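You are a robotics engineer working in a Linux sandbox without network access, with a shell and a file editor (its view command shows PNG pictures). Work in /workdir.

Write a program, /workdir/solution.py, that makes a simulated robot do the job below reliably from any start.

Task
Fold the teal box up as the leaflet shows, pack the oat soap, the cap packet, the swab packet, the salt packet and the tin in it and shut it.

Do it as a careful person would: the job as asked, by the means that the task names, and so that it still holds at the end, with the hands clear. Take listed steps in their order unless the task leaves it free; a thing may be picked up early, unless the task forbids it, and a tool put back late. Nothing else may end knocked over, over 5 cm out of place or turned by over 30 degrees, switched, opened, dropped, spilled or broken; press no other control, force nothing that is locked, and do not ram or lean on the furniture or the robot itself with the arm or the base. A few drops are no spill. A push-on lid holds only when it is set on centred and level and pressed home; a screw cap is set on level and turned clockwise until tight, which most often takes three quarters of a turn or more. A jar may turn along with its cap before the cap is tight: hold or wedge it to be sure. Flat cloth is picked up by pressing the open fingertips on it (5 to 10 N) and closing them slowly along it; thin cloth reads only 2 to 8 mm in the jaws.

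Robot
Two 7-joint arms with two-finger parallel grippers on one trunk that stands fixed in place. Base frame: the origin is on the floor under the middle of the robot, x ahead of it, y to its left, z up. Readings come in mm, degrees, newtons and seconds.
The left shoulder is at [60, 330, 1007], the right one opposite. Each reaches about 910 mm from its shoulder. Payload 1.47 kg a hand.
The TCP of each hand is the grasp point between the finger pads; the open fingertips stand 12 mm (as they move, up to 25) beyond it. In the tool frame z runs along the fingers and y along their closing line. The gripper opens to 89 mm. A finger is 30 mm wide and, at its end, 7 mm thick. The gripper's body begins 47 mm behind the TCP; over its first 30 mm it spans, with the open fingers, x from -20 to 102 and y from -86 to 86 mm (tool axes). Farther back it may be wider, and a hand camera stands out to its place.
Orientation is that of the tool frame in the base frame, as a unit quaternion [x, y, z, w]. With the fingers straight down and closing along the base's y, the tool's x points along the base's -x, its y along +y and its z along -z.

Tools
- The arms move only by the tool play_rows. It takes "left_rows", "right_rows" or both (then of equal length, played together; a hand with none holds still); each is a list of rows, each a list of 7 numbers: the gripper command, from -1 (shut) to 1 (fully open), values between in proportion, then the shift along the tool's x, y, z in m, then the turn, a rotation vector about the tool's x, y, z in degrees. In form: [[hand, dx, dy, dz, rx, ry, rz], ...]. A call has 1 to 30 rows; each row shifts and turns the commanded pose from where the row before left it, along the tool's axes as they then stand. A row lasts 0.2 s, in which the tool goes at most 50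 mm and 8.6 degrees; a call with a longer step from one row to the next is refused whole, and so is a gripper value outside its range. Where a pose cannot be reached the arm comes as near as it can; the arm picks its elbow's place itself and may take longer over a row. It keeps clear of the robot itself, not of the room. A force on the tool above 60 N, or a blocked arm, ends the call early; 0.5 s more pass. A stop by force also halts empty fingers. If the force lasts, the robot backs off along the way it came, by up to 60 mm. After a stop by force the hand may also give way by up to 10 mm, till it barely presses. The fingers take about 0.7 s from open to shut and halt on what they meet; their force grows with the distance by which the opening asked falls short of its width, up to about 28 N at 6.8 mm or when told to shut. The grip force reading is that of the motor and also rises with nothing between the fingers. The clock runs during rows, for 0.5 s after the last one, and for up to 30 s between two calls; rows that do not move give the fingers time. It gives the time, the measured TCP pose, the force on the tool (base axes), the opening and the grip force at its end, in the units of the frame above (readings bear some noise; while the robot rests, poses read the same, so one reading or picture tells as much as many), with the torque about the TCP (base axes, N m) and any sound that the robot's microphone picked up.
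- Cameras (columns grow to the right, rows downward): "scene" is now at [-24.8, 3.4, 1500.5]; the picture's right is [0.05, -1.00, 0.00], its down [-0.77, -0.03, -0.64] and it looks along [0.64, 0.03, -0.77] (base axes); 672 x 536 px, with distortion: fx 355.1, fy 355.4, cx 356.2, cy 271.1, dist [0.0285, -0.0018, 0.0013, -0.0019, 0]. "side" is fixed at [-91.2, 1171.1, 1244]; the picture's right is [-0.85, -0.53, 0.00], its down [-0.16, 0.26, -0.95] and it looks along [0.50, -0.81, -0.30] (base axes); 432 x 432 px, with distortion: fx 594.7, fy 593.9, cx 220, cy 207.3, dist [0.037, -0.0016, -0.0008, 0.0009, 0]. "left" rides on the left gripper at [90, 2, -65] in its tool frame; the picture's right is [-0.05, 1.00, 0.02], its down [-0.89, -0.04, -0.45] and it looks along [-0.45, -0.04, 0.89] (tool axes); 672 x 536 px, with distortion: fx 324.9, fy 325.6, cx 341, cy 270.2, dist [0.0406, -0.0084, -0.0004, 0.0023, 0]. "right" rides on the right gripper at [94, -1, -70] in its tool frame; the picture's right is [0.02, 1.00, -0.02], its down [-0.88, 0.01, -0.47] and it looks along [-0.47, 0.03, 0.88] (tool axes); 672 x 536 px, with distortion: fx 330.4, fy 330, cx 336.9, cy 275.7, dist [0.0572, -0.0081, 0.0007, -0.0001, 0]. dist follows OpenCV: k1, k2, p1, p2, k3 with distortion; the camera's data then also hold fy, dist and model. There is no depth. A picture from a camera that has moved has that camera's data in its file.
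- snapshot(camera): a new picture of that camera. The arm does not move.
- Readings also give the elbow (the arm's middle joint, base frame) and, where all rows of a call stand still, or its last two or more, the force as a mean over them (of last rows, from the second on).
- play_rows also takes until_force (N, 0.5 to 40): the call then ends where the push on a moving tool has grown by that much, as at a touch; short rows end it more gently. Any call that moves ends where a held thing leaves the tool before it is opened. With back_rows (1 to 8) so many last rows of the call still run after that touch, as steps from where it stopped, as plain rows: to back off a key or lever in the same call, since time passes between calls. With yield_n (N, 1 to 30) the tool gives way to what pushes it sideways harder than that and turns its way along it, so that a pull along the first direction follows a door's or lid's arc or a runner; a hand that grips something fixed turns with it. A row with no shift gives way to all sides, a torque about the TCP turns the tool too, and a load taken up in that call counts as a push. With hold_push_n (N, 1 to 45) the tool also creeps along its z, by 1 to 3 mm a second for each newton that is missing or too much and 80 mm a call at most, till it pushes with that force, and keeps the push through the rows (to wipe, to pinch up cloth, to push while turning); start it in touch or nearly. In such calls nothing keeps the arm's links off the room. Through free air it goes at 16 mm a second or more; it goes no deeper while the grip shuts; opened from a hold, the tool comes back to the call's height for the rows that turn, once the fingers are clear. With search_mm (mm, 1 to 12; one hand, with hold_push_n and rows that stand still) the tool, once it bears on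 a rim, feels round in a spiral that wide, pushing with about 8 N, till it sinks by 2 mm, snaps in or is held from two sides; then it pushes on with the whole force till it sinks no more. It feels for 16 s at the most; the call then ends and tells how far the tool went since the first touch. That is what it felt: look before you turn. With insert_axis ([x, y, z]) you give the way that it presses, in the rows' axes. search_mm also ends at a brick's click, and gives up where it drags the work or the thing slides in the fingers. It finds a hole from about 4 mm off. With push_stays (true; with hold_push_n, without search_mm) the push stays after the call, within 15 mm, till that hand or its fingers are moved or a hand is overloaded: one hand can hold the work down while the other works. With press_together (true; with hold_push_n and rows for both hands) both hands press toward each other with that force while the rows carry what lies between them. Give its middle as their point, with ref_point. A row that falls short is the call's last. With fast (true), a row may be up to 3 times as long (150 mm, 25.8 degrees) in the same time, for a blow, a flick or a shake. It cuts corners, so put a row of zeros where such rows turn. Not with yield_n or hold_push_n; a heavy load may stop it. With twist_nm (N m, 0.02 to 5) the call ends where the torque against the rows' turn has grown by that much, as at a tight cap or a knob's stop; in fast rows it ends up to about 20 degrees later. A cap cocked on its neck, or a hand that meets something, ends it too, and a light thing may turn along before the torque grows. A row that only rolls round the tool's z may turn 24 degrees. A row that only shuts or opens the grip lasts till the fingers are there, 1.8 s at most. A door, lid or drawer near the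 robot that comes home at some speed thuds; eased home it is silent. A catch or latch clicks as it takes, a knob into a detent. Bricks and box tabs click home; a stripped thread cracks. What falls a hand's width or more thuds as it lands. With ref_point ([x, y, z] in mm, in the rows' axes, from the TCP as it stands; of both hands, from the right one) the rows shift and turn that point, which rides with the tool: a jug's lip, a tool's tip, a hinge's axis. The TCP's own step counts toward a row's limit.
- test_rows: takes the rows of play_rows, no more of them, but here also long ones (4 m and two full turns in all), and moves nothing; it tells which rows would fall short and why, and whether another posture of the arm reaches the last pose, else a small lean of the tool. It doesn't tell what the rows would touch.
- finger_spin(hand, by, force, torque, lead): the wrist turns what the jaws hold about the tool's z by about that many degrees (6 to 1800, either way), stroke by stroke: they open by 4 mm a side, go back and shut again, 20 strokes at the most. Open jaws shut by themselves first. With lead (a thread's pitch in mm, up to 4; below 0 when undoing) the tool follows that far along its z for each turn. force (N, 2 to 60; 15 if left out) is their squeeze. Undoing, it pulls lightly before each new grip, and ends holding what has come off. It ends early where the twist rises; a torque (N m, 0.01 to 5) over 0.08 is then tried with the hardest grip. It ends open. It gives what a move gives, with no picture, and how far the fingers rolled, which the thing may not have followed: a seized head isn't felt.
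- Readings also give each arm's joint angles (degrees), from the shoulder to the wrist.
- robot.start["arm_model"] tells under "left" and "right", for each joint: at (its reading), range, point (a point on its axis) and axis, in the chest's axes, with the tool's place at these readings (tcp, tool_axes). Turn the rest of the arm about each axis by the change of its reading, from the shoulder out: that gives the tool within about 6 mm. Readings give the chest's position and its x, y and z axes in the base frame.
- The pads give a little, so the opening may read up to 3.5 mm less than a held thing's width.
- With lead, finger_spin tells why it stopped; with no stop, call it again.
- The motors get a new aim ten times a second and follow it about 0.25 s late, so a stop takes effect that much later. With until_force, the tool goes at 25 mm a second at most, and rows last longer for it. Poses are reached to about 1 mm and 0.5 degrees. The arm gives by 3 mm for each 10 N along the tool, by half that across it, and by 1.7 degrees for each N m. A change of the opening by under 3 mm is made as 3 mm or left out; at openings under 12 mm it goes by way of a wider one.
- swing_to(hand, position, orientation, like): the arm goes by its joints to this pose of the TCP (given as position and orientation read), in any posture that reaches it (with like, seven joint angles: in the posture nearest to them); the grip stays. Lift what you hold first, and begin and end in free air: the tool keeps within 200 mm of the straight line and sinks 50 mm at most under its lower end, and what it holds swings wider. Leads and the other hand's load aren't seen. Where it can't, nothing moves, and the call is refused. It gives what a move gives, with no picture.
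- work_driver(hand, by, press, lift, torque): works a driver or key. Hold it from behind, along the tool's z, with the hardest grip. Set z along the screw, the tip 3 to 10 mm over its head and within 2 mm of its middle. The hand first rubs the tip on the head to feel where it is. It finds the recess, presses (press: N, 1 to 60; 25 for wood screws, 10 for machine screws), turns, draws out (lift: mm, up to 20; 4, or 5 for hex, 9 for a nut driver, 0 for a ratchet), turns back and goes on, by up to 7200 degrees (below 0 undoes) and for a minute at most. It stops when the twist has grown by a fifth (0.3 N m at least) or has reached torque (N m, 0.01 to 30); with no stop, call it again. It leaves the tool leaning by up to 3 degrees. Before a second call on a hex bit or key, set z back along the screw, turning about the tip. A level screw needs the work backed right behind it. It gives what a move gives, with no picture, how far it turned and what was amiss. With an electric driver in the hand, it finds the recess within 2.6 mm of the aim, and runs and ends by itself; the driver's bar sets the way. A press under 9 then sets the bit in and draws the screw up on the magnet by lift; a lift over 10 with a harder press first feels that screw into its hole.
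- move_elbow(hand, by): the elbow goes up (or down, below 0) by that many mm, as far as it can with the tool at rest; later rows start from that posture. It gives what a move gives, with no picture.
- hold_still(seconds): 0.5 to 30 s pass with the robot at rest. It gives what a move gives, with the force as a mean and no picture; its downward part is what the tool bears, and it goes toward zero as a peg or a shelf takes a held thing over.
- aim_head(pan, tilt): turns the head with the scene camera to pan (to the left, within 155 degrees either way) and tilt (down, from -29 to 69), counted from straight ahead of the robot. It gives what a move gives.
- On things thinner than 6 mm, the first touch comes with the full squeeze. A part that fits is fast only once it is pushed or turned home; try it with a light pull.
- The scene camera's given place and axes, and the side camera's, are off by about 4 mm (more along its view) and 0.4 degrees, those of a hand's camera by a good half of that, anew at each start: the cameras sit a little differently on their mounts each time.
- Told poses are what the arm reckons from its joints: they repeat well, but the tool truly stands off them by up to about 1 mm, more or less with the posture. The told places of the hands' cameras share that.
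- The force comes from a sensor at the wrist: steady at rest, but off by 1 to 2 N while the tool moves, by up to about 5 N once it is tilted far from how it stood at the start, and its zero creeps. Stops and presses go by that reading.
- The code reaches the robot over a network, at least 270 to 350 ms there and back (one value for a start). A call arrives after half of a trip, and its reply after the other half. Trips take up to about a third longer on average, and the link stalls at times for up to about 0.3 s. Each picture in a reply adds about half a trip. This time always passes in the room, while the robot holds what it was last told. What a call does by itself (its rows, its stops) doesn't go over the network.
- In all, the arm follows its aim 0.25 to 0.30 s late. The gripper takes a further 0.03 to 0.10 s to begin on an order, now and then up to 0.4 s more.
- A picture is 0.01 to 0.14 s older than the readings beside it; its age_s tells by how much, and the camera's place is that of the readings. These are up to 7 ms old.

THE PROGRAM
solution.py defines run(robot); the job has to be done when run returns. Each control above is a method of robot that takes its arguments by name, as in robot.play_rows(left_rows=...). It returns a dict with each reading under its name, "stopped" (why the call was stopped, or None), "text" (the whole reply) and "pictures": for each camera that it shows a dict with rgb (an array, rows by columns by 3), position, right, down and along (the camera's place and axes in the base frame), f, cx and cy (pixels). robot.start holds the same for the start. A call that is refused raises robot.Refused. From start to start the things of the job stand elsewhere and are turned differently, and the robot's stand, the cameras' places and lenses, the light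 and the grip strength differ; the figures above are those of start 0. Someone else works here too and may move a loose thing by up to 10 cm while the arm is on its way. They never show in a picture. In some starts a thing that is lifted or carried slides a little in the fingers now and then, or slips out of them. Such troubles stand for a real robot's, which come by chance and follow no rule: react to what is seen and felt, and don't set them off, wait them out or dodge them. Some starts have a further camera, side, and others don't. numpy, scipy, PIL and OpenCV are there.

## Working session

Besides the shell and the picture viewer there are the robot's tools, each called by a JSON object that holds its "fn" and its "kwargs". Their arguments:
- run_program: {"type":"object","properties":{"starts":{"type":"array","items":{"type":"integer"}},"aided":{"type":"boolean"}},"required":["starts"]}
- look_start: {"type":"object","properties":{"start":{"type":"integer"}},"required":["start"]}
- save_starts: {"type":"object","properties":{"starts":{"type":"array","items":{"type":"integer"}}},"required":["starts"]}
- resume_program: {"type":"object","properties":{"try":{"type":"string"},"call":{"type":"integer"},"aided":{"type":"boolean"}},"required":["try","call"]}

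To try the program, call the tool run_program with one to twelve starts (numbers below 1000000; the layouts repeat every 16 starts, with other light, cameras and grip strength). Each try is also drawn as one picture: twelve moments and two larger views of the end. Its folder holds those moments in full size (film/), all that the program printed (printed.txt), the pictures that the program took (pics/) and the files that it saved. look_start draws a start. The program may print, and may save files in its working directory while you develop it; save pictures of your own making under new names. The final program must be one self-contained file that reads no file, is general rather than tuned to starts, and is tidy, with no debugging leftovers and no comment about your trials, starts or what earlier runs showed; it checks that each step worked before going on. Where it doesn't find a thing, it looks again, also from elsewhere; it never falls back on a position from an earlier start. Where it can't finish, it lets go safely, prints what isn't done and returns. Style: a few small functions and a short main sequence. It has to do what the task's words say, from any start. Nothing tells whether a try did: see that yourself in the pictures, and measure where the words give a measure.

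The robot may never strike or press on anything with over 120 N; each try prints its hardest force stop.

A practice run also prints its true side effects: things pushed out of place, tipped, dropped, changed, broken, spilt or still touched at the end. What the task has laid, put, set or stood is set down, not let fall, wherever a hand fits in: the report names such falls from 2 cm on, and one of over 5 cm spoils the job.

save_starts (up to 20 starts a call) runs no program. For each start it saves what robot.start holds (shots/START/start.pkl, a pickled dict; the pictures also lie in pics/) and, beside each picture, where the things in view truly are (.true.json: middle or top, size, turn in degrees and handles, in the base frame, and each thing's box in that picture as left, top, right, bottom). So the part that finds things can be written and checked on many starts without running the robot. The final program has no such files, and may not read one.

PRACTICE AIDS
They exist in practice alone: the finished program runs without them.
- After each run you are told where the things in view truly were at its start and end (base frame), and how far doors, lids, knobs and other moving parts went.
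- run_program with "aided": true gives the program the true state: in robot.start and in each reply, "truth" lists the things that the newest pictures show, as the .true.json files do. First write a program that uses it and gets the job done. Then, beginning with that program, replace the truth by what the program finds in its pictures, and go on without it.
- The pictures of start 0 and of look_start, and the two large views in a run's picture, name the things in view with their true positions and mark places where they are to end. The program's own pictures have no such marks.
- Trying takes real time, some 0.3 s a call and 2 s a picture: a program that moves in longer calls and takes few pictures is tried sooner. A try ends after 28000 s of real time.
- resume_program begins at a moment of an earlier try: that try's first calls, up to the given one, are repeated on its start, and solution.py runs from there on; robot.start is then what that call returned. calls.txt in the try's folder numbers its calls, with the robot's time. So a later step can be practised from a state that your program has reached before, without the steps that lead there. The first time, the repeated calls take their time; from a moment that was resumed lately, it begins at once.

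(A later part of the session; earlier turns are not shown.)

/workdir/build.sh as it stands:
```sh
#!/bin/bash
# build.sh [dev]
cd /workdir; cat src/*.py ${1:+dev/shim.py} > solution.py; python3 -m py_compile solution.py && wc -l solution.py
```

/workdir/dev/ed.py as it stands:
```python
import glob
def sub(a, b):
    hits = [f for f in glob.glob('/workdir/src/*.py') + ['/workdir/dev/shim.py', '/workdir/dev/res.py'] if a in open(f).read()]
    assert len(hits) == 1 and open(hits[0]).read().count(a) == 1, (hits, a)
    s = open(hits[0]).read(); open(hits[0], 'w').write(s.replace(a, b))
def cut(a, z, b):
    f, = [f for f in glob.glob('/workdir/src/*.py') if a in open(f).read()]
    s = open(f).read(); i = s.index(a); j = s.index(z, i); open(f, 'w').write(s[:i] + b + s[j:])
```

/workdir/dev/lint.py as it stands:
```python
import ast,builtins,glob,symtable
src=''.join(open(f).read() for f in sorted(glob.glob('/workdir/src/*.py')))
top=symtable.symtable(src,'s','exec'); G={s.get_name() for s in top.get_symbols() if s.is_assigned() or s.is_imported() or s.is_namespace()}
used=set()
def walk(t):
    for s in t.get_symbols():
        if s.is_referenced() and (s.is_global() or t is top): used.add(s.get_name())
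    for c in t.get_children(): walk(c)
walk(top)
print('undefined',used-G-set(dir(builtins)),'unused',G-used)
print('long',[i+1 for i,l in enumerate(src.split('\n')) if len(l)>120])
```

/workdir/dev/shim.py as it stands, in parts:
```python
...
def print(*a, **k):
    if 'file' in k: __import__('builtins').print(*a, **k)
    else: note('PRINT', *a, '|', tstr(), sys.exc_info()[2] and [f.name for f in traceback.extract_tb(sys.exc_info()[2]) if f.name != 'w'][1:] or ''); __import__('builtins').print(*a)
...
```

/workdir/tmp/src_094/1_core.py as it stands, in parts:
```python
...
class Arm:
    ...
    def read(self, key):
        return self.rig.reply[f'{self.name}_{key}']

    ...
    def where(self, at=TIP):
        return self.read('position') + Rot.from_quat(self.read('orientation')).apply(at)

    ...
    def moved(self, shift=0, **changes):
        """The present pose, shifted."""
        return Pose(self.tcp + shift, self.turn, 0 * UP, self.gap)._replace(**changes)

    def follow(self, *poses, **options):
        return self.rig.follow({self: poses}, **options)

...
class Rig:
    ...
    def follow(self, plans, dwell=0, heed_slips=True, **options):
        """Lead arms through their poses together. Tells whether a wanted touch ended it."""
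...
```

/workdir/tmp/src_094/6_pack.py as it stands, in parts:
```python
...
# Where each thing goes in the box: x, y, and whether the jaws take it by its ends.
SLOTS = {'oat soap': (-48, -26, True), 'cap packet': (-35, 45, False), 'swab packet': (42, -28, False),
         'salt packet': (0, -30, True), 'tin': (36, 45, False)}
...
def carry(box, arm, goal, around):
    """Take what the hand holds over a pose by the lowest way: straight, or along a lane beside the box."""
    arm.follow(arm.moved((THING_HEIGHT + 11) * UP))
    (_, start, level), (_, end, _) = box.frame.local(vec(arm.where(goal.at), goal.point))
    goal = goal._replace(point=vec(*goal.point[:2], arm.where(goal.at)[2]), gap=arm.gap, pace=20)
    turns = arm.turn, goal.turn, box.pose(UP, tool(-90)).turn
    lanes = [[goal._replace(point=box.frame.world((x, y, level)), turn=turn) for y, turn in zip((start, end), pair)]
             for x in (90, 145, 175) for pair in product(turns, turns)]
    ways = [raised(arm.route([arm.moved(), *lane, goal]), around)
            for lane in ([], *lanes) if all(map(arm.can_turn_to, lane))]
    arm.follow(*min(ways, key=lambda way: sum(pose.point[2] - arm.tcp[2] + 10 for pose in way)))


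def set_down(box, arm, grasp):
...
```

```bash
cd /workdir && awk '/===== pack swab/,/===== pack tin/' runs/094_start424/detail.txt | sed 's/q\[[^]]*\]//; s/[a-zA-Z]*=[0-9-]* //g' | cut -c1-150; python3 - <<'EOF'
import pickle,numpy as np
R,E=pickle.load(open('/workdir/runs/094_start424/rec.pkl','rb'))
for r in R:
    if 535<r['n']<580: T=r['truth']; print(r['n'],r['cam'],T['teal box']['centre'],T['teal box']['yaw'],T['swab packet']['centre'],np.round(r['box'][0][0],1))
EOF
```

```text
[517 t1091] ====pack swab packet
518 t1097 park/settle R [-140. -442.9 311.5] F[-0.4 1.5 -0.5] g89   (array([-0.7,  1.9, -0.5]), -0.2, 0)
520 t1100 look_down_at/settle L [306.9 511.8 275.4] F[-1.3 0.4 -0.2] g0  (array([-0.7,  1.9, -0.5]), -0.2, 0)
522 t1103 find_thing/look_down_at L [306.9 512.1 275.8] F[-1.5 0.5 -0.5] g89  (array([-0.7,  1.9, -0.5]), -0.2, 0)
[523 t1103] found swab packet 0.98 [-0.1 -0.  -8.3] [347.2 516.5  -0.8] -71
[523 t1103] grasp awry 74 40 room 30 [ 0.   0.  11.1] 89
[523 t1103] slot [ 42. -28.   0.] -90
524 t1108 move_thing/pick_up L [332.3 510.3 62.5] F[-1.3 0.6 0. ] g89  (array([-0.7,  1.9, -0.5]), -0.2, 0)
526 t1112 pick_up/feel_to L [352.3 517.4 2.2] F[-1.8 0.7 -0.8] g89  (array([-0.7,  1.9, -0.5]), -0.2, 0)
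527 t1114 move_thing/pick_up L [352.1 517.6 2.4] F[-1.2 0.8 -0.1] g72  (array([-0.7,  1.9, -0.5]), -0.2, 0)
[527 t1114] grip swab packet est 73.6 asked 69.6 gap 71.9 N 6.2 ('s', 3.4)
528 t1116 move_thing/carry L [351.9 517.3 32.4] F[-1.2 0.9 -0.1] g72  (array([-0.7,  1.9, -0.5]), -0.2, 0)
529 t1120 move_thing/carry L [149.5 716.9 30.9] F[-1.1 0.5 -0.6] g72   (array([-0.7,  1.9, -0.5]), -0.2, 0)
530 t1122 move_thing/set_down L [150.3 717.3 2.6] F[-1.1 0.8 -0.1] g72   (array([-0.7,  1.9, -0.5]), -0.2, 0)
531 t1124 move_thing/set_down L [150.3 717.3 2.6] F[-1.2 0.8 -0.3] g81   (array([-0.7,  1.9, -0.5]), -0.2, 0)
532 t1126 move_thing/set_down L [149.8 717.6 62.4] F[-1.3 0.7 -0.1] g81   (array([-0.7,  1.9, -0.5]), -0.2, 0)
533 t1129 set_down/rise L [149.9 717.8 261.5] F[-1.4 0.7 0. ] g81   (array([-0.7,  1.9, -0.5]), -0.2, 0)
534 t1130 look_down_at/settle L [108.7 697.3 276.2] F[-1.2 0.3 -0.2] g81   (array([-0.7,  1.9, -0.5]), -0.2, 0)
536 t1133 find_thing/look_down_at L [108.7 697.8 276.5] F[-1.2 0.8 -0.5] g89   (array([-0.7,  1.9, -0.5]), -0.2, 0)
[537 t1133] found swab packet 0.98 [-0.7  0.9 -8.3] [145.8 716.7  -0.8] -71
[537 t1133] slot [ 42. -28.   0.] -90
538 t1139 move_thing/pick_up L [145.1 716.6 63.3] F[-0.8 0.8 0.2] g55   (array([-0.7,  1.9, -0.5]), -0.2, 0)
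540 t1143 pick_up/feel_to L [144.8 716.4 2.7] F[-0.8 0.9 0. ] g55   (array([-0.7,  1.9, -0.5]), -0.2, 0)
541 t1145 move_thing/pick_up L [144.5 716.3 2.6] F[-1. 0.8 -0.1] g32   (array([-0.7,  1.9, -0.5]), -0.2, 0)
[541 t1145] grip swab packet est 32.9 asked 28.9 gap 32.3 N 7.2 ('s', 4.1)
542 t1146 move_thing/carry L [145.1 716.1 32.3] F[-0.7 0.9 -0.8] g32   (array([-0.7,  1.9, -0.5]), -0.2, 0)
543 t1154 move_thing/carry L [178.7 186.9 36. ] F[-1.3 0.8 -0.8] g32  (array([-0.7,  1.9, -0.5]), -0.2, 0)
544 t1158 move_thing/carry L [ 46.4 -28.9 71.6] F[-0.8 0.8 -0.4] g32  (array([-0.7,  1.9, -0.5]), -0.2, 0)
545 t1162 move_thing/set_down L [ 46.6 -29.2 7.3] F[-0.9 1.1 -0.3] g32  (array([ 0.3,  1. , -0.5]), -0.2, 0)
546 t1164 move_thing/set_down L [ 46.3 -29.5 7.4] F[-1.4 0.8 0.1] g42  (array([ 3.3,  1. , -0.5]), -0.2, 0)
547 t1166 move_thing/set_down L [ 46.3 -29. 67.8] F[-1. 1. -0.3] g42  (array([ 3.3,  1. , -0.5]), -0.2, 0)
548 t1168 set_down/rise L [ 48. -29.4 260.7] F[-0.9 0.8 -0.4] g42  (array([ 3.3,  1. , -0.5]), -0.2, 0)
549 t1171 park/settle L [-156. 676.5 311.7] F[-0.4 1.2 -0.1] g42   (array([ 3.3,  1. , -0.5]), -0.2, 0)
551 t1176 look_down_at/settle R [ 6.1 -29.4 275.9] F[-0.4 1.3 -0.4] g89  (array([ 3.3,  1. , -0.5]), -0.2, 0)
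553 t1178 find_thing/look_down_at R [ 6.1 -29.3 276. ] F[-0.3 1.5 -0.4] g89  (array([ 3.3,  1. , -0.5]), -0.2, 0)
[554 t1178] found swab packet 0.94 [  0.7  -1.2 -10.3] [ 50.4 -29.8  -0.8] -89
[557 t1178] locate 0.0 756 [ 3.3 -1.1] 0.0 err [ 0.   2.1 -0.5] -0.2 0
[557 t1178] ====pack salt packet
558 t1184 look_down_at/settle R [ 22. -425.8 276.3] F[-0.1 1.4 -0.3] g89  (array([ 0. ,  2.1, -0.5]), -0.2, 0)
560 t1187 find_thing/look_down_at R [ 21.1 -427.2 276.2] F[-0.1 1.4 -0.2] g89  (array([ 0. ,  2.1, -0.5]), -0.2, 0)
[561 t1187] found salt packet 0.91 [ 1.1  0.6 -9.3] [  54.  -450.8   -0.8] -74
[561 t1187] slot [  0. -30.   0.] 0
562 t1193 move_thing/pick_up R [ 52.7 -452.2 59.9] F[-0.1 1.4 -0.4] g80  (array([ 0. ,  2.1, -0.5]), -0.2, 0)
564 t1197 pick_up/feel_to R [ 52.4 -452.2 0. ] F[-0.6 1.4 -0.4] g80  (array([ 0. ,  2.1, -0.5]), -0.2, 0)
565 t1199 move_thing/pick_up R [ 52.8 -452. 0. ] F[-0.5 1.3 -0.4] g54  (array([ 0. ,  2.1, -0.5]), -0.2, 0)
566 t1201 move_thing/pick_up R [ 52.7 -452. 0. ] F[-0.5 1.3 -0.2] g51  (array([ 0. ,  2.1, -0.5]), -0.2, 0)
567 t1202 move_thing/pick_up R [ 52.7 -452. 0. ] F[-0.5 1.4 -0.3] g48  (array([ 0. ,  2.1, -0.5]), -0.2, 0)
568 t1205 move_thing/set_down R [ 52.7 -452. 0. ] F[-0.5 1.5 -0.3] g57  (array([ 0. ,  2.1, -0.5]), -0.2, 0)
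569 t1207 move_thing/set_down R [ 53.1 -451.8 60. ] F[-0.4 1.6 -0.2] g57  (array([ 0. ,  2.1, -0.5]), -0.2, 0)
570 t1209 set_down/rise R [ 52.9 -451.4 260.9] F[-0. 1.6 -0.5] g57  (array([ 0. ,  2.1, -0.5]), -0.2, 0)
[570 t1209] PRINT A step went wrong: the jaws missed the salt packet. | ['pack', 'move_thing', 'move_thing', 'pick_up']
571 t1212 park/settle R [-142.9 -442.2 311.7] F[-0.4 1.5 -0.2] g57   (array([ 0. ,  2.1, -0.5]), -0.2, 0)
574 t1216 stand_by/settle R [ 0.6 -140.3 240.9] F[-0.4 1.3 -0.3] g57  (array([ 1. ,  0.2, -0.5]), -0.2, 0)
576 t1220 stand_by/settle L [ 0. 290.8 240.6] F[-1. 1.2 0.1] g42  (array([ 1. ,  0.2, -0.5]), -0.2, 0)
[580 t1222] locate 0.0 835 [ 1.  -0.7] -0.1 err [ 0.   0.9 -0.5] -0.2 0
[580 t1222] measure back wall 30.0 | nW=95
[583 t1222] locate 0.0 950 [ 0.1 -1.2] 0.1 err [-0.1  2.1 -0.5] -0.2 0
584 t1227 stand_by/settle R [ -0. -140.6 240.6] F[-0.3 1.4 -0.4] g57  (array([-0.1,  2.1, -0.5]), -0.2, 0)
586 t1230 stand_by/settle L [ 0.1 290.3 239.8] F[-1. 1.3 0.2] g42  (array([-0.1,  2.1, -0.5]), -0.2, 0)
[590 t1232] locate 0.0 927 [0.1 0.2] 0.1 err [-0.2  1.9 -0.5] -0.3 0
591 t1236 park/settle L [-157.6 677.8 311.8] F[-1. 1.4 0. ] g42  (array([-0.2,  1.9, -0.5]), -0.3, 0)
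593 t1239 look_down_at/settle R [ 19.1 -429.2 276.4] F[-0.7 1.6 -0.5] g57  (array([-0.2,  1.9, -0.5]), -0.3, 0)
595 t1242 find_thing/look_down_at R [ 19.4 -428.4 276.6] F[-0.4 1.5 -0.2] g89  (array([-0.2,  1.9, -0.5]), -0.3, 0)
597 t1245 look_down_at/settle R [ 94.2 -414. 276.4] F[-0.4 1.4 -0.3] g89  (array([-0.2,  1.9, -0.5]), -0.3, 0)
599 t1247 find_thing/look_down_at R [ 94. -414. 276.8] F[-0.4 1.4 -0.1] g89  (array([-0.2,  1.9, -0.5]), -0.3, 0)
[600 t1247] found salt packet 0.91 [ 1.3  0.1 -9.3] [ 132.5 -427.6   -0.8] -74
[600 t1247] slot [  0. -30.   0.] 0
601 t1252 move_thing/pick_up R [ 132.2 -427.1 59.2] F[-0.4 1.5 -0.1] g80  (array([-0.2,  1.9, -0.5]), -0.3, 0)
603 t1256 pick_up/feel_to R [ 132.1 -427.1 -0.7] F[-0.4 1.5 -0.2] g80  (array([-0.2,  1.9, -0.5]), -0.3, 0)
604 t1258 move_thing/pick_up R [ 132.1 -427. -0.2] F[-0.3 1.6 -0.1] g59  (array([-0.2,  1.9, -0.5]), -0.3, 0)
[604 t1258] grip salt packet est 58.0 asked 54.0 gap 58.7 N 14.0 ('s', 6.0)
605 t1261 move_thing/carry R [ 132.7 -426.7 29. ] F[-0.5 1.5 -0.8] g59  (array([-0.2,  1.9, -0.5]), -0.3, 0)
606 t1266 move_thing/carry R [ 0.1 -28.9 70.2] F[-0.5 1.5 -0.7] g59  (array([-0.2,  1.9, -0.5]), -0.3, 0)
607 t1270 move_thing/set_down R [ 0.2 -28.7 1.5] F[-0.3 1.4 0.1] g59  (array([-0.2,  1.9, -0.5]), -0.3, 0)
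608 t1272 move_thing/set_down R [ 0.2 -28.6 1.6] F[-0.6 2.4 -0.2] g68  (array([-0.2, -1.1, -0.5]), -0.3, 0)
609 t1274 move_thing/set_down R [ 0.4 -29. 61.8] F[-0.4 1.3 -0.5] g68  (array([-0.2, -1.1, -0.5]), -0.3, 0)
610 t1277 set_down/rise R [ 1. -28.3 261.3] F[-0. 1.4 -0.4] g68  (array([-0.2, -1.1, -0.5]), -0.3, 0)
611 t1278 look_down_at/settle R [-39.6 -19.5 276.1] F[-0.2 1.4 -0.1] g68  (array([-0.2, -1.1, -0.5]), -0.3, 0)
613 t1281 find_thing/look_down_at R [-39.3 -19.5 276. ] F[-0.2 1.4 -0.2] g89  (array([-0.2, -1.1, -0.5]), -0.3, 0)
[614 t1281] found salt packet 0.89 [ -2.1  -0.6 -11.3] [ -2.9 -32.   -0.8] -89
[617 t1281] locate 0.0 703 [ 0.8 -2.9] -0.1 err [-0.9  1.8 -0.5] -0.2 0
[617 t1281] ====pack tin
537 left [475.0, -118.0, 738.0] -1.0 [632.0, 595.0, 746.0] [ 475.7 -118.8  738.5]
539 left [475.0, -118.0, 738.0] -1.0 [632.0, 595.0, 746.0] [ 475.7 -118.8  738.5]
554 right [479.0, -119.0, 738.0] -1.0 [525.0, -148.0, 748.0] [ 475.7 -118.8  738.5]
555 scene [479.0, -119.0, 738.0] -1.0 [525.0, -148.0, 748.0] [ 475.7 -118.8  738.5]
556 left [479.0, -119.0, 738.0] -1.0 [525.0, -148.0, 748.0] [ 475.7 -118.8  738.5]
557 right [479.0, -119.0, 738.0] -1.0 [525.0, -148.0, 748.0] [ 475.7 -118.8  738.5]
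561 right [479.0, -119.0, 738.0] -1.0 [525.0, -148.0, 748.0] [ 479.  -119.9  738.5]
563 right [479.0, -119.0, 738.0] -1.0 [525.0, -148.0, 748.0] [ 479.  -119.9  738.5]
573 scene [479.0, -119.0, 738.0] -1.0 [525.0, -148.0, 748.0] [ 479.  -119.9  738.5]
578 scene [479.0, -119.0, 738.0] -1.0 [525.0, -148.0, 748.0] [ 478.  -118.   738.5]
579 left [479.0, -119.0, 738.0] -1.0 [525.0, -148.0, 748.0] [ 478.  -118.   738.5]
```

```bash
cd /workdir && cat > tmp/e.py <<'EOF'
exec(open('/workdir/dev/ed.py').read())
cut("SLOTS = {", "\n\n\n@cache", """SLOTS = {'oat soap': (-48, -25, True), 'cap packet': (-35, 46, False), 'swab packet': (41, -28, False),
         'salt packet': (0, -27, True), 'tin': (35, 46, False)}""")
sub("""arm.tcp[2] + 10 for pose in way)))
""", """arm.tcp[2] + 10 for pose in way)))
    arm.follow(arm.moved((goal.point - arm.where(goal.at)) * (1, 1, 0)))    # small errors add up on a long way
""")
EOF
python3 tmp/e.py; ./build.sh; python3 dev/lint.py; sed -n 1,5p runs/094_start423/printed.txt; grep -h "!!" runs/094_*/log.txt runs/093_*/log.txt | sed 's/^\[[^]]*\]//' | cut -c1-200 | sort | uniq -c | sort -rn | head -20
```

```text
1432 solution.py
undefined set() unused {'mirrored', 'run'}
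long []
A step went wrong: the near side sprang back too far.
The box is folded, packed and shut.
     16    !! ['press_home', 'bear'] heard: click, click
      1    !! ['move_thing', 'carry'] stopped in row 8 (left hand): the held thing left the tool; the commanded pose is now the measured one
      1    !! ['move_thing', 'carry'] stopped in row 6 (right hand): the held thing left the tool; the commanded pose is now the measured one
      1    !! ['move_thing', 'carry'] stopped in row 3 (right hand): the held thing left the tool; the commanded pose is now the measured one
      1    !! ['move_thing', 'carry'] stopped in row 29 (left hand): the held thing left the tool; the commanded pose is now the measured one
      1    !! ['move_thing', 'carry'] stopped in row 21 (left hand): the held thing left the tool; the commanded pose is now the measured one
```

```bash
cd /workdir; ./build.sh && cp -r src tmp/src_095 && md5sum solution.py; df -h /workdir | tail -1
```

```text
1432 solution.py
14c4f10c205a7b0d0429fa10ca64aaf7  solution.py
/dev/vda        252G   17G   65G  21% /
```

{"fn": "run_program", "kwargs": {"starts": [5001,5002,5003,5004,5005,5006,5007,5008]}}

```text
start 5001: the program ran to its end; ended at 1536 s after 751 calls; force stops 0; side effects: none; picture: runs/095_start5001/film.png
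truly, at the start (base frame, mm): teal box middle [449.0, -39.0, 751.0], turned -33.0 degrees; oat soap middle [455.0, 338.0, 760.0], turned -133.0 degrees; teal box inside top [450.0, -38.0, 752.0], turned -33.0 degrees; cap packet middle [406.0, -273.0, 759.0], turned 86.0 degrees; swab packet middle [621.0, -317.0, 759.0], turned -74.0 degrees; salt packet middle [375.0, 253.0, 760.0], turned 125.0 degrees; tin middle [541.0, -389.0, 759.0], turned 123.0 degrees; teal box left back ear middle [419.0, 116.0, 751.0], turned to 0.0 degrees (shut 90.0, open 0.0); teal box inner wall middle [355.0, -183.0, 751.0], turned to -0.0 degrees (shut 90.0, open 0.0); teal box wall top middle [371.0, -159.0, 751.0], turned to -0.0 degrees (shut 90.0, open 0.0); teal box right front ear middle [479.0, -195.0, 751.0], turned to -0.0 degrees (shut 90.0, open 0.0); teal box front wall middle [387.0, -135.0, 751.0], turned to -0.0 degrees (shut 90.0, open 0.0); teal box left lid wing middle [490.0, 208.0, 751.0], turned to 0.0 degrees (shut 90.0, open 0.0); teal box back wall middle [512.0, 56.0, 751.0], turned to -0.0 degrees (shut 90.0, open 0.0); teal box lid middle [573.0, 149.0, 751.0], turned to 0.0 degrees (shut 90.0, open 0.0); teal box left side middle [357.0, 22.0, 751.0], turned to -0.0 degrees (shut 90.0, open 0.0)
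truly, at the end (base frame, mm): teal box middle [425.0, -120.0, 751.0], turned -1.0 degrees; oat soap middle [376.0, -142.0, 762.0], turned 89.0 degrees; teal box inside top [425.0, -119.0, 752.0], turned -1.0 degrees; cap packet middle [392.0, -75.0, 761.0], turned 88.0 degrees; swab packet middle [466.0, -147.0, 761.0], turned -91.0 degrees; salt packet middle [421.0, -149.0, 762.0], turned 89.0 degrees; tin middle [462.0, -73.0, 761.0], turned 117.0 degrees
truly, parts that move: teal box left back ear turns from 90 (shut) to 0 (open) degrees: 0 at the start, -32 to 153 on the way, 89.6 at the end; teal box inner wall turns from 90 (shut) to 0 (open) degrees: -0 at the start, -0 to 104.8 on the way, 92 at the end; teal box wall top turns from 90 (shut) to 0 (open) degrees: -0 at the start, -0.3 to 98.4 on the way, 87.2 at the end; teal box right front ear turns from 90 (shut) to 0 (open) degrees: -0 at the start, -27.7 to 158 on the way, 89.6 at the end; teal box front wall turns from 90 (shut) to 0 (open) degrees: -0 at the start, -0 to 90.7 on the way, 89.5 at the end; teal box left lid wing turns from 90 (shut) to 0 (open) degrees: 0 at the start, 0 to 163.9 on the way, 95.4 at the end; teal box back wall turns from 90 (shut) to 0 (open) degrees: -0 at the start, -0.4 to 90.5 on the way, 89.7 at the end; teal box lid turns from 90 (shut) to 0 (open) degrees: 0 at the start, -1.4 to 92 on the way, 92 at the end
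A step went wrong: the jaws missed the swab packet.
The box is folded, packed and shut.

start 5002: the program ran to its end; ended at 1449 s after 694 calls; force stops 0; side effects: none; picture: runs/095_start5002/film.png
truly, at the start (base frame, mm): teal box middle [622.0, -184.0, 745.0], turned 43.0 degrees; oat soap middle [512.0, -521.0, 754.0], turned 0.0 degrees; teal box inside top [621.0, -183.0, 746.0], turned 43.0 degrees; cap packet middle [481.0, -383.0, 753.0], turned -131.0 degrees; swab packet middle [717.0, 244.0, 754.0], turned -178.0 degrees; salt packet middle [537.0, -452.0, 755.0], turned -37.0 degrees; tin middle [617.0, 216.0, 754.0], turned 167.0 degrees; teal box left side middle [541.0, -259.0, 745.0], turned to -0.0 degrees (shut 90.0, open 0.0); teal box lid middle [469.0, -19.0, 745.0], turned to -0.0 degrees (shut 90.0, open 0.0); teal box left front ear middle [619.0, -342.0, 745.0], turned to -0.0 degrees (shut 90.0, open 0.0); teal box lid flap middle [397.0, 59.0, 745.0], turned to -0.0 degrees (shut 90.0, open 0.0); teal box right lid wing middle [541.0, 53.0, 745.0], turned to 0.0 degrees (shut 90.0, open 0.0); teal box left lid wing middle [392.0, -85.0, 745.0], turned to 0.0 degrees (shut 90.0, open 0.0); teal box back wall middle [544.0, -100.0, 745.0], turned to -0.0 degrees (shut 90.0, open 0.0); teal box left back ear middle [464.0, -175.0, 745.0], turned to 0.0 degrees (shut 90.0, open 0.0); teal box right back ear middle [626.0, -26.0, 745.0], turned to 0.0 degrees (shut 90.0, open 0.0)
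truly, at the end (base frame, mm): teal box middle [547.0, -121.0, 745.0], turned -8.0 degrees; oat soap middle [495.0, -138.0, 756.0], turned 82.0 degrees; teal box inside top [548.0, -119.0, 746.0], turned -8.0 degrees; cap packet middle [521.0, -70.0, 755.0], turned 172.0 degrees; swab packet middle [586.0, -155.0, 756.0], turned 82.0 degrees; salt packet middle [543.0, -141.0, 757.0], turned -97.0 degrees; tin middle [589.0, -80.0, 756.0], turned 57.0 degrees
truly, parts that move: teal box left side turns from 90 (shut) to 0 (open) degrees: -0 at the start, -0 to 154.6 on the way, 90.5 at the end; teal box lid turns from 90 (shut) to 0 (open) degrees: -0 at the start, -1.4 to 92.9 on the way, 92.9 at the end; teal box left front ear turns from 90 (shut) to 0 (open) degrees: -0 at the start, -47.6 to 157.4 on the way, 89.6 at the end; teal box lid flap turns from 90 (shut) to 0 (open) degrees: -0 at the start, -0 to 103.5 on the way, 87.2 at the end; teal box right lid wing turns from 90 (shut) to 0 (open) degrees: 0 at the start, 0 to 163.8 on the way, 95.8 at the end; teal box left lid wing turns from 90 (shut) to 0 (open) degrees: 0 at the start, 0 to 160.6 on the way, 94 at the end; teal box back wall turns from 90 (shut) to 0 (open) degrees: -0 at the start, -0.2 to 90.6 on the way, 89.2 at the end; teal box left back ear turns from 90 (shut) to 0 (open) degrees: 0 at the start, -47.5 to 165.6 on the way, 94.8 at the end
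The box is folded, packed and shut.

start 5003: the program ran to its end; ended at 2683 s after 1520 calls; force stops 0; side effects: none; picture: runs/095_start5003/film.png
truly, at the start (base frame, mm): teal box middle [623.0, -165.0, 747.0], turned -11.0 degrees; oat soap middle [715.0, -483.0, 757.0], turned 41.0 degrees; teal box inside top [623.0, -164.0, 748.0], turned -11.0 degrees; cap packet middle [649.0, 335.0, 755.0], turned 110.0 degrees; swab packet middle [434.0, -415.0, 755.0], turned 84.0 degrees; salt packet middle [518.0, 259.0, 756.0], turned -10.0 degrees; tin middle [492.0, -392.0, 755.0], turned 41.0 degrees; teal box inner wall middle [589.0, -334.0, 747.0], turned to -0.0 degrees (shut 90.0, open 0.0); teal box wall top middle [595.0, -306.0, 747.0], turned to -0.0 degrees (shut 90.0, open 0.0); teal box left front ear middle [493.0, -255.0, 747.0], turned to -0.0 degrees (shut 90.0, open 0.0); teal box front wall middle [601.0, -277.0, 747.0], turned to -0.0 degrees (shut 90.0, open 0.0); teal box left lid wing middle [569.0, 79.0, 747.0], turned to 0.0 degrees (shut 90.0, open 0.0); teal box left back ear middle [537.0, -32.0, 747.0], turned to 0.0 degrees (shut 90.0, open 0.0); teal box right front ear middle [709.0, -298.0, 747.0], turned to -0.0 degrees (shut 90.0, open 0.0); teal box lid middle [667.0, 55.0, 747.0], turned to 0.0 degrees (shut 90.0, open 0.0); teal box left side middle [515.0, -143.0, 747.0], turned to -0.0 degrees (shut 90.0, open 0.0)
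truly, at the end (base frame, mm): teal box middle [533.0, -119.0, 747.0], turned -4.0 degrees; oat soap middle [482.0, -140.0, 759.0], turned 86.0 degrees; teal box inside top [534.0, -118.0, 748.0], turned -4.0 degrees; cap packet middle [501.0, -71.0, 757.0], turned -4.0 degrees; swab packet middle [572.0, -150.0, 757.0], turned 86.0 degrees; salt packet middle [530.0, -147.0, 758.0], turned -94.0 degrees; tin middle [567.0, -445.0, 755.0], turned 41.0 degrees
truly, parts that move: teal box inner wall turns from 90 (shut) to 0 (open) degrees: -0 at the start, -0 to 105.7 on the way, 91.9 at the end; teal box wall top turns from 90 (shut) to 0 (open) degrees: -0 at the start, -0.1 to 91.8 on the way, 87.3 at the end; teal box left front ear turns from 90 (shut) to 0 (open) degrees: -0 at the start, -39.5 to 160.2 on the way, 89.6 at the end; teal box front wall turns from 90 (shut) to 0 (open) degrees: -0 at the start, -0 to 90.7 on the way, 89.5 at the end; teal box left lid wing turns from 90 (shut) to 0 (open) degrees: 0 at the start, 0 to 159.9 on the way, 93.6 at the end; teal box left back ear turns from 90 (shut) to 0 (open) degrees: 0 at the start, -39.4 to 161.1 on the way, 92 at the end; teal box right front ear turns from 90 (shut) to 0 (open) degrees: -0 at the start, -28.8 to 158.7 on the way, 89.6 at the end; teal box lid turns from 90 (shut) to 0 (open) degrees: 0 at the start, -1.4 to 10.4 on the way, -1 at the end
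A step went wrong: the salt packet is nowhere to be seen.
A step went wrong: the salt packet is nowhere to be seen.
A step went wrong: the salt packet is nowhere to be seen.
A step went wrong: the salt packet is nowhere to be seen.
A step went wrong: the salt packet is nowhere to be seen.
A step went wrong: the salt packet is nowhere to be seen.
A step went wrong: the salt packet is nowhere to be seen.
Not done: pack the salt packet, pack the tin, check on the oat soap, check on the cap packet, check on the swab packet, check on the salt packet, check on the tin, look over the box, shut the lid

start 5004: the program ran to its end; ended at 1519 s after 715 calls; force stops 0; side effects: none; picture: runs/095_start5004/film.png
truly, at the start (base frame, mm): teal box middle [436.0, -2.0, 747.0], turned 2.0 degrees; oat soap middle [665.0, -271.0, 756.0], turned 60.0 degrees; teal box inside top [436.0, -1.0, 748.0], turned 2.0 degrees; cap packet middle [547.0, 392.0, 755.0], turned 48.0 degrees; swab packet middle [532.0, -316.0, 755.0], turned 29.0 degrees; salt packet middle [751.0, -38.0, 755.0], turned 144.0 degrees; tin middle [474.0, 375.0, 755.0], turned 161.0 degrees; teal box lid middle [430.0, 222.0, 747.0], turned to 0.0 degrees (shut 90.0, open 0.0); teal box back wall middle [433.0, 112.0, 747.0], turned to -0.0 degrees (shut 90.0, open 0.0); teal box left lid wing middle [328.0, 224.0, 747.0], turned to 0.0 degrees (shut 90.0, open 0.0); teal box right lid wing middle [531.0, 229.0, 747.0], turned to 0.0 degrees (shut 90.0, open 0.0); teal box left back ear middle [323.0, 108.0, 747.0], turned to 0.0 degrees (shut 90.0, open 0.0); teal box right back ear middle [543.0, 114.0, 747.0], turned to 0.0 degrees (shut 90.0, open 0.0); teal box lid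 flap middle [427.0, 329.0, 747.0], turned to 0.0 degrees (shut 90.0, open 0.0); teal box left front ear middle [329.0, -119.0, 747.0], turned to -0.0 degrees (shut 90.0, open 0.0); teal box wall top middle [440.0, -146.0, 747.0], turned to -0.0 degrees (shut 90.0, open 0.0)
truly, at the end (base frame, mm): teal box middle [436.0, -124.0, 747.0], turned 4.0 degrees; oat soap middle [387.0, -152.0, 758.0], turned 93.0 degrees; teal box inside top [436.0, -123.0, 748.0], turned 4.0 degrees; cap packet middle [398.0, -80.0, 757.0], turned -86.0 degrees; swab packet middle [479.0, -153.0, 757.0], turned 94.0 degrees; salt packet middle [438.0, -153.0, 757.0], turned 94.0 degrees; tin middle [468.0, -76.0, 757.0], turned -12.0 degrees
truly, parts that move: teal box lid turns from 90 (shut) to 0 (open) degrees: 0 at the start, -1.4 to 93.9 on the way, 93.9 at the end; teal box back wall turns from 90 (shut) to 0 (open) degrees: -0 at the start, -1 to 90.5 on the way, 87.9 at the end; teal box left lid wing turns from 90 (shut) to 0 (open) degrees: 0 at the start, 0 to 160.4 on the way, 94 at the end; teal box right lid wing turns from 90 (shut) to 0 (open) degrees: 0 at the start, 0 to 163.5 on the way, 95.6 at the end; teal box left back ear turns from 90 (shut) to 0 (open) degrees: 0 at the start, -42.5 to 159.1 on the way, 89.5 at the end; teal box right back ear turns from 90 (shut) to 0 (open) degrees: 0 at the start, -34.1 to 154.1 on the way, 89.5 at the end; teal box lid flap turns from 90 (shut) to 0 (open) degrees: 0 at the start, 0 to 101.9 on the way, 86 at the end; teal box left front ear turns from 90 (shut) to 0 (open) degrees: -0 at the start, -42.6 to 159.6 on the way, 89.6 at the end
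The box is folded, packed and shut.

start 5005: the program ran to its end; ended at 1525 s after 794 calls; force stops 0; side effects: none; picture: runs/095_start5005/film.png
truly, at the start (base frame, mm): teal box middle [440.0, 8.0, 739.0], turned 14.0 degrees; oat soap middle [486.0, -340.0, 748.0], turned -137.0 degrees; teal box inside top [440.0, 9.0, 740.0], turned 14.0 degrees; cap packet middle [366.0, -318.0, 747.0], turned -11.0 degrees; swab packet middle [604.0, -259.0, 746.0], turned 96.0 degrees; salt packet middle [518.0, 385.0, 748.0], turned -41.0 degrees; tin middle [381.0, 299.0, 750.0], turned 75.0 degrees; teal box lid middle [384.0, 226.0, 739.0], turned to -0.0 degrees (shut 90.0, open 0.0); teal box back wall middle [412.0, 119.0, 739.0], turned to -0.0 degrees (shut 90.0, open 0.0); teal box right lid wing middle [482.0, 255.0, 739.0], turned to 0.0 degrees (shut 90.0, open 0.0); teal box right back ear middle [519.0, 145.0, 739.0], turned to 0.0 degrees (shut 90.0, open 0.0); teal box left lid wing middle [285.0, 204.0, 739.0], turned to 0.0 degrees (shut 90.0, open 0.0); teal box left back ear middle [305.0, 90.0, 739.0], turned to 0.0 degrees (shut 90.0, open 0.0); teal box lid flap middle [358.0, 329.0, 739.0], turned to 0.0 degrees (shut 90.0, open 0.0); teal box inner wall middle [484.0, -159.0, 739.0], turned to -0.0 degrees (shut 90.0, open 0.0); teal box left front ear middle [362.0, -130.0, 739.0], turned to -0.0 degrees (shut 90.0, open 0.0)
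truly, at the end (base frame, mm): teal box middle [386.0, -113.0, 739.0], turned -3.0 degrees; oat soap middle [485.0, -447.0, 748.0], turned -138.0 degrees; teal box inside top [386.0, -112.0, 740.0], turned -3.0 degrees; cap packet middle [346.0, -442.0, 747.0], turned -12.0 degrees; swab packet middle [412.0, -524.0, 746.0], turned 96.0 degrees; salt packet middle [550.0, 450.0, 748.0], turned -42.0 degrees; tin middle [370.0, 446.0, 748.0], turned 75.0 degrees
truly, parts that move: teal box lid turns from 90 (shut) to 0 (open) degrees: -0 at the start, -0 to 0.1 on the way, 0 at the end; teal box back wall turns from 90 (shut) to 0 (open) degrees: -0 at the start, -0.1 to -0 on the way, -0 at the end; teal box right lid wing turns from 90 (shut) to 0 (open) degrees: 0 at the start, 0 to 163.8 on the way, 95.8 at the end; teal box right back ear turns from 90 (shut) to 0 (open) degrees: 0 at the start, -33.2 to 160.7 on the way, 91.9 at the end; teal box left lid wing turns from 90 (shut) to 0 (open) degrees: 0 at the start, 0 to 162.2 on the way, 95 at the end; teal box left back ear turns from 90 (shut) to 0 (open) degrees: 0 at the start, -47.9 to 170.4 on the way, 97.6 at the end; teal box lid flap turns from 90 (shut) to 0 (open) degrees: 0 at the start, 0 to 95.1 on the way, 49.6 at the end; teal box inner wall turns from 90 (shut) to 0 (open) degrees: -0 at the start, -0 to 102.1 on the way, 90.6 at the end
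A step went wrong: the far wing sprang back too far.
A step went wrong: the fingers found nothing to press on.
A step went wrong: the fingers found nothing to press on.
A step went wrong: the fingers found nothing to press on.
A step went wrong: the fingers found nothing to press on.
A step went wrong: the fingers found nothing to press on.
A step went wrong: the fingers found nothing to press on.
A step went wrong: the fingers found nothing to press on.
Not done: swing up the back wall, pack the oat soap, pack the cap packet, pack the swab packet, pack the salt packet, pack the tin, check on the oat soap, check on the cap packet, check on the swab packet, check on the salt packet, check on the tin, look over the box, shut the lid

start 5006: the program ran to its end; ended at 1492 s after 707 calls; force stops 0; side effects: none; picture: runs/095_start5006/film.png
truly, at the start (base frame, mm): teal box middle [544.0, -126.0, 739.0], turned 3.0 degrees; oat soap middle [416.0, -421.0, 748.0], turned 135.0 degrees; teal box inside top [544.0, -125.0, 740.0], turned 3.0 degrees; cap packet middle [542.0, -418.0, 747.0], turned 0.0 degrees; swab packet middle [804.0, 201.0, 748.0], turned -177.0 degrees; salt packet middle [411.0, 268.0, 748.0], turned 91.0 degrees; tin middle [646.0, -289.0, 749.0], turned -101.0 degrees; teal box left lid wing middle [432.0, 97.0, 739.0], turned to 0.0 degrees (shut 90.0, open 0.0); teal box lid middle [534.0, 98.0, 739.0], turned to -0.0 degrees (shut 90.0, open 0.0); teal box left front ear middle [439.0, -245.0, 739.0], turned to -0.0 degrees (shut 90.0, open 0.0); teal box left back ear middle [429.0, -18.0, 739.0], turned to 0.0 degrees (shut 90.0, open 0.0); teal box inner wall middle [552.0, -299.0, 739.0], turned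 to 0.0 degrees (shut 90.0, open 0.0); teal box lid flap middle [529.0, 204.0, 739.0], turned to 0.0 degrees (shut 90.0, open 0.0); teal box wall top middle [551.0, -270.0, 739.0], turned to -0.0 degrees (shut 90.0, open 0.0); teal box back wall middle [539.0, -12.0, 739.0], turned to -0.0 degrees (shut 90.0, open 0.0); teal box front wall middle [549.0, -240.0, 739.0], turned to -0.0 degrees (shut 90.0, open 0.0)
truly, at the end (base frame, mm): teal box middle [405.0, -124.0, 739.0], turned -7.0 degrees; oat soap middle [356.0, -141.0, 750.0], turned -97.0 degrees; teal box inside top [405.0, -123.0, 740.0], turned -7.0 degrees; cap packet middle [376.0, -74.0, 749.0], turned -7.0 degrees; swab packet middle [443.0, -154.0, 750.0], turned 83.0 degrees; salt packet middle [404.0, -152.0, 750.0], turned 83.0 degrees; tin middle [445.0, -83.0, 750.0], turned -99.0 degrees
truly, parts that move: teal box left lid wing turns from 90 (shut) to 0 (open) degrees: 0 at the start, 0 to 161.8 on the way, 94.7 at the end; teal box lid turns from 90 (shut) to 0 (open) degrees: -0 at the start, -1.5 to 93.7 on the way, 93.7 at the end; teal box left front ear turns from 90 (shut) to 0 (open) degrees: -0 at the start, -33.4 to 155.5 on the way, 89.6 at the end; teal box left back ear turns from 90 (shut) to 0 (open) degrees: 0 at the start, -33.3 to 155.1 on the way, 89.5 at the end; teal box inner wall turns from 90 (shut) to 0 (open) degrees: 0 at the start, 0 to 105.4 on the way, 91.3 at the end; teal box lid flap turns from 90 (shut) to 0 (open) degrees: 0 at the start, 0 to 104.1 on the way, 86.2 at the end; teal box wall top turns from 90 (shut) to 0 (open) degrees: -0 at the start, -0.2 to 99.1 on the way, 87.9 at the end; teal box back wall turns from 90 (shut) to 0 (open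) degrees: -0 at the start, -0.2 to 90.5 on the way, 87.9 at the end
The box is folded, packed and shut.

start 5007: the program ran to its end; ended at 1540 s after 725 calls; force stops 0; side effects: none; picture: runs/095_start5007/film.png
truly, at the start (base frame, mm): teal box middle [593.0, -50.0, 739.0], turned 29.0 degrees; oat soap middle [484.0, 389.0, 747.0], turned 43.0 degrees; teal box inside top [592.0, -49.0, 740.0], turned 29.0 degrees; cap packet middle [708.0, -395.0, 747.0], turned -154.0 degrees; swab packet middle [813.0, 369.0, 747.0], turned 36.0 degrees; salt packet middle [781.0, -259.0, 747.0], turned -27.0 degrees; tin middle [514.0, -382.0, 748.0], turned 158.0 degrees; teal box lid flap middle [433.0, 240.0, 739.0], turned to 0.0 degrees (shut 90.0, open 0.0); teal box lid middle [484.0, 147.0, 739.0], turned to 0.0 degrees (shut 90.0, open 0.0); teal box right lid wing middle [571.0, 199.0, 739.0], turned to 0.0 degrees (shut 90.0, open 0.0); teal box left lid wing middle [394.0, 101.0, 739.0], turned to 0.0 degrees (shut 90.0, open 0.0); teal box back wall middle [538.0, 50.0, 739.0], turned to -0.0 degrees (shut 90.0, open 0.0); teal box right back ear middle [635.0, 103.0, 739.0], turned to 0.0 degrees (shut 90.0, open 0.0); teal box left back ear middle [441.0, -4.0, 739.0], turned to 0.0 degrees (shut 90.0, open 0.0); teal box right side middle [690.0, 4.0, 739.0], turned to -0.0 degrees (shut 90.0, open 0.0); teal box left side middle [496.0, -103.0, 739.0], turned to -0.0 degrees (shut 90.0, open 0.0)
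truly, at the end (base frame, mm): teal box middle [466.0, -125.0, 739.0], turned -5.0 degrees; oat soap middle [415.0, -145.0, 749.0], turned -95.0 degrees; teal box inside top [466.0, -124.0, 740.0], turned -5.0 degrees; cap packet middle [434.0, -76.0, 749.0], turned -5.0 degrees; swab packet middle [504.0, -156.0, 749.0], turned -95.0 degrees; salt packet middle [459.0, -153.0, 749.0], turned -96.0 degrees; tin middle [502.0, -84.0, 750.0], turned 134.0 degrees
truly, parts that move: teal box lid flap turns from 90 (shut) to 0 (open) degrees: 0 at the start, 0 to 103.2 on the way, 85.7 at the end; teal box lid turns from 90 (shut) to 0 (open) degrees: 0 at the start, -1.4 to 94.2 on the way, 94.2 at the end; teal box right lid wing turns from 90 (shut) to 0 (open) degrees: 0 at the start, 0 to 163.5 on the way, 95.8 at the end; teal box left lid wing turns from 90 (shut) to 0 (open) degrees: 0 at the start, 0 to 162.1 on the way, 95 at the end; teal box back wall turns from 90 (shut) to 0 (open) degrees: -0 at the start, -0.2 to 90.5 on the way, 87.9 at the end; teal box right back ear turns from 90 (shut) to 0 (open) degrees: 0 at the start, -42.3 to 152.8 on the way, 89.5 at the end; teal box left back ear turns from 90 (shut) to 0 (open) degrees: 0 at the start, -47.4 to 161.5 on the way, 90.6 at the end; teal box right side turns from 90 (shut) to 0 (open) degrees: -0 at the start, -0 to 153.5 on the way, 90 at the end
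A step went wrong: stopped in row 23 (right hand): the held thing left the tool; the commanded pose is now the measured one.
The box is folded, packed and shut.

start 5008: the program ran to its end; ended at 1495 s after 699 calls; force stops 0; side effects: none; picture: runs/095_start5008/film.png
truly, at the start (base frame, mm): teal box middle [584.0, 24.0, 744.0], turned 27.0 degrees; oat soap middle [700.0, 461.0, 752.0], turned 68.0 degrees; teal box inside top [583.0, 25.0, 745.0], turned 27.0 degrees; cap packet middle [617.0, -381.0, 752.0], turned -132.0 degrees; swab packet middle [457.0, 431.0, 752.0], turned 65.0 degrees; salt packet middle [766.0, -244.0, 753.0], turned 56.0 degrees; tin middle [596.0, -234.0, 752.0], turned 86.0 degrees; teal box left front ear middle [538.0, -128.0, 744.0], turned to -0.0 degrees (shut 90.0, open 0.0); teal box left lid wing middle [389.0, 181.0, 744.0], turned to 0.0 degrees (shut 90.0, open 0.0); teal box left side middle [485.0, -26.0, 744.0], turned to -0.0 degrees (shut 90.0, open 0.0); teal box lid middle [481.0, 224.0, 744.0], turned to 0.0 degrees (shut 90.0, open 0.0); teal box left back ear middle [434.0, 75.0, 744.0], turned to 0.0 degrees (shut 90.0, open 0.0); teal box back wall middle [531.0, 126.0, 744.0], turned to -0.0 degrees (shut 90.0, open 0.0); teal box lid flap middle [432.0, 319.0, 744.0], turned to 0.0 degrees (shut 90.0, open 0.0); teal box right lid wing middle [569.0, 274.0, 744.0], turned to 0.0 degrees (shut 90.0, open 0.0); teal box front wall middle [636.0, -77.0, 744.0], turned to -0.0 degrees (shut 90.0, open 0.0)
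truly, at the end (base frame, mm): teal box middle [439.0, -119.0, 744.0], turned -2.0 degrees; oat soap middle [390.0, -142.0, 754.0], turned 87.0 degrees; teal box inside top [439.0, -118.0, 745.0], turned -2.0 degrees; cap packet middle [406.0, -72.0, 754.0], turned 178.0 degrees; swab packet middle [479.0, -148.0, 754.0], turned -92.0 degrees; salt packet middle [437.0, -148.0, 755.0], turned 87.0 degrees; tin middle [477.0, -75.0, 754.0], turned 71.0 degrees
truly, parts that move: teal box left front ear turns from 90 (shut) to 0 (open) degrees: -0 at the start, -39.5 to 160.6 on the way, 89.6 at the end; teal box left lid wing turns from 90 (shut) to 0 (open) degrees: 0 at the start, 0 to 160.7 on the way, 94.2 at the end; teal box left side turns from 90 (shut) to 0 (open) degrees: -0 at the start, -0 to 152.7 on the way, 90.2 at the end; teal box lid turns from 90 (shut) to 0 (open) degrees: 0 at the start, -1.4 to 92.4 on the way, 92.4 at the end; teal box left back ear turns from 90 (shut) to 0 (open) degrees: 0 at the start, -39.4 to 168.5 on the way, 91.8 at the end; teal box back wall turns from 90 (shut) to 0 (open) degrees: -0 at the start, -0.2 to 90.6 on the way, 87.9 at the end; teal box lid flap turns from 90 (shut) to 0 (open) degrees: 0 at the start, 0 to 102.9 on the way, 87.5 at the end; teal box right lid wing turns from 90 (shut) to 0 (open) degrees: 0 at the start, 0 to 159.2 on the way, 93.2 at the end
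The box is folded, packed and shut.
```

```bash
cd /workdir; ls runs/095_start5003/pics | wc -l; ls runs/095_start5003/pics | sed -n '1,4p;$p'; ls runs/095_start5005/pics | tail -8; ./build.sh dev
```

```text
724
000_left.json
000_left.png
000_right.json
000_right.png
996_right.png
803_right.json
803_right.png
817_scene.json
817_scene.png
818_left.json
818_left.png
819_right.json
819_right.png
1507 solution.py
```

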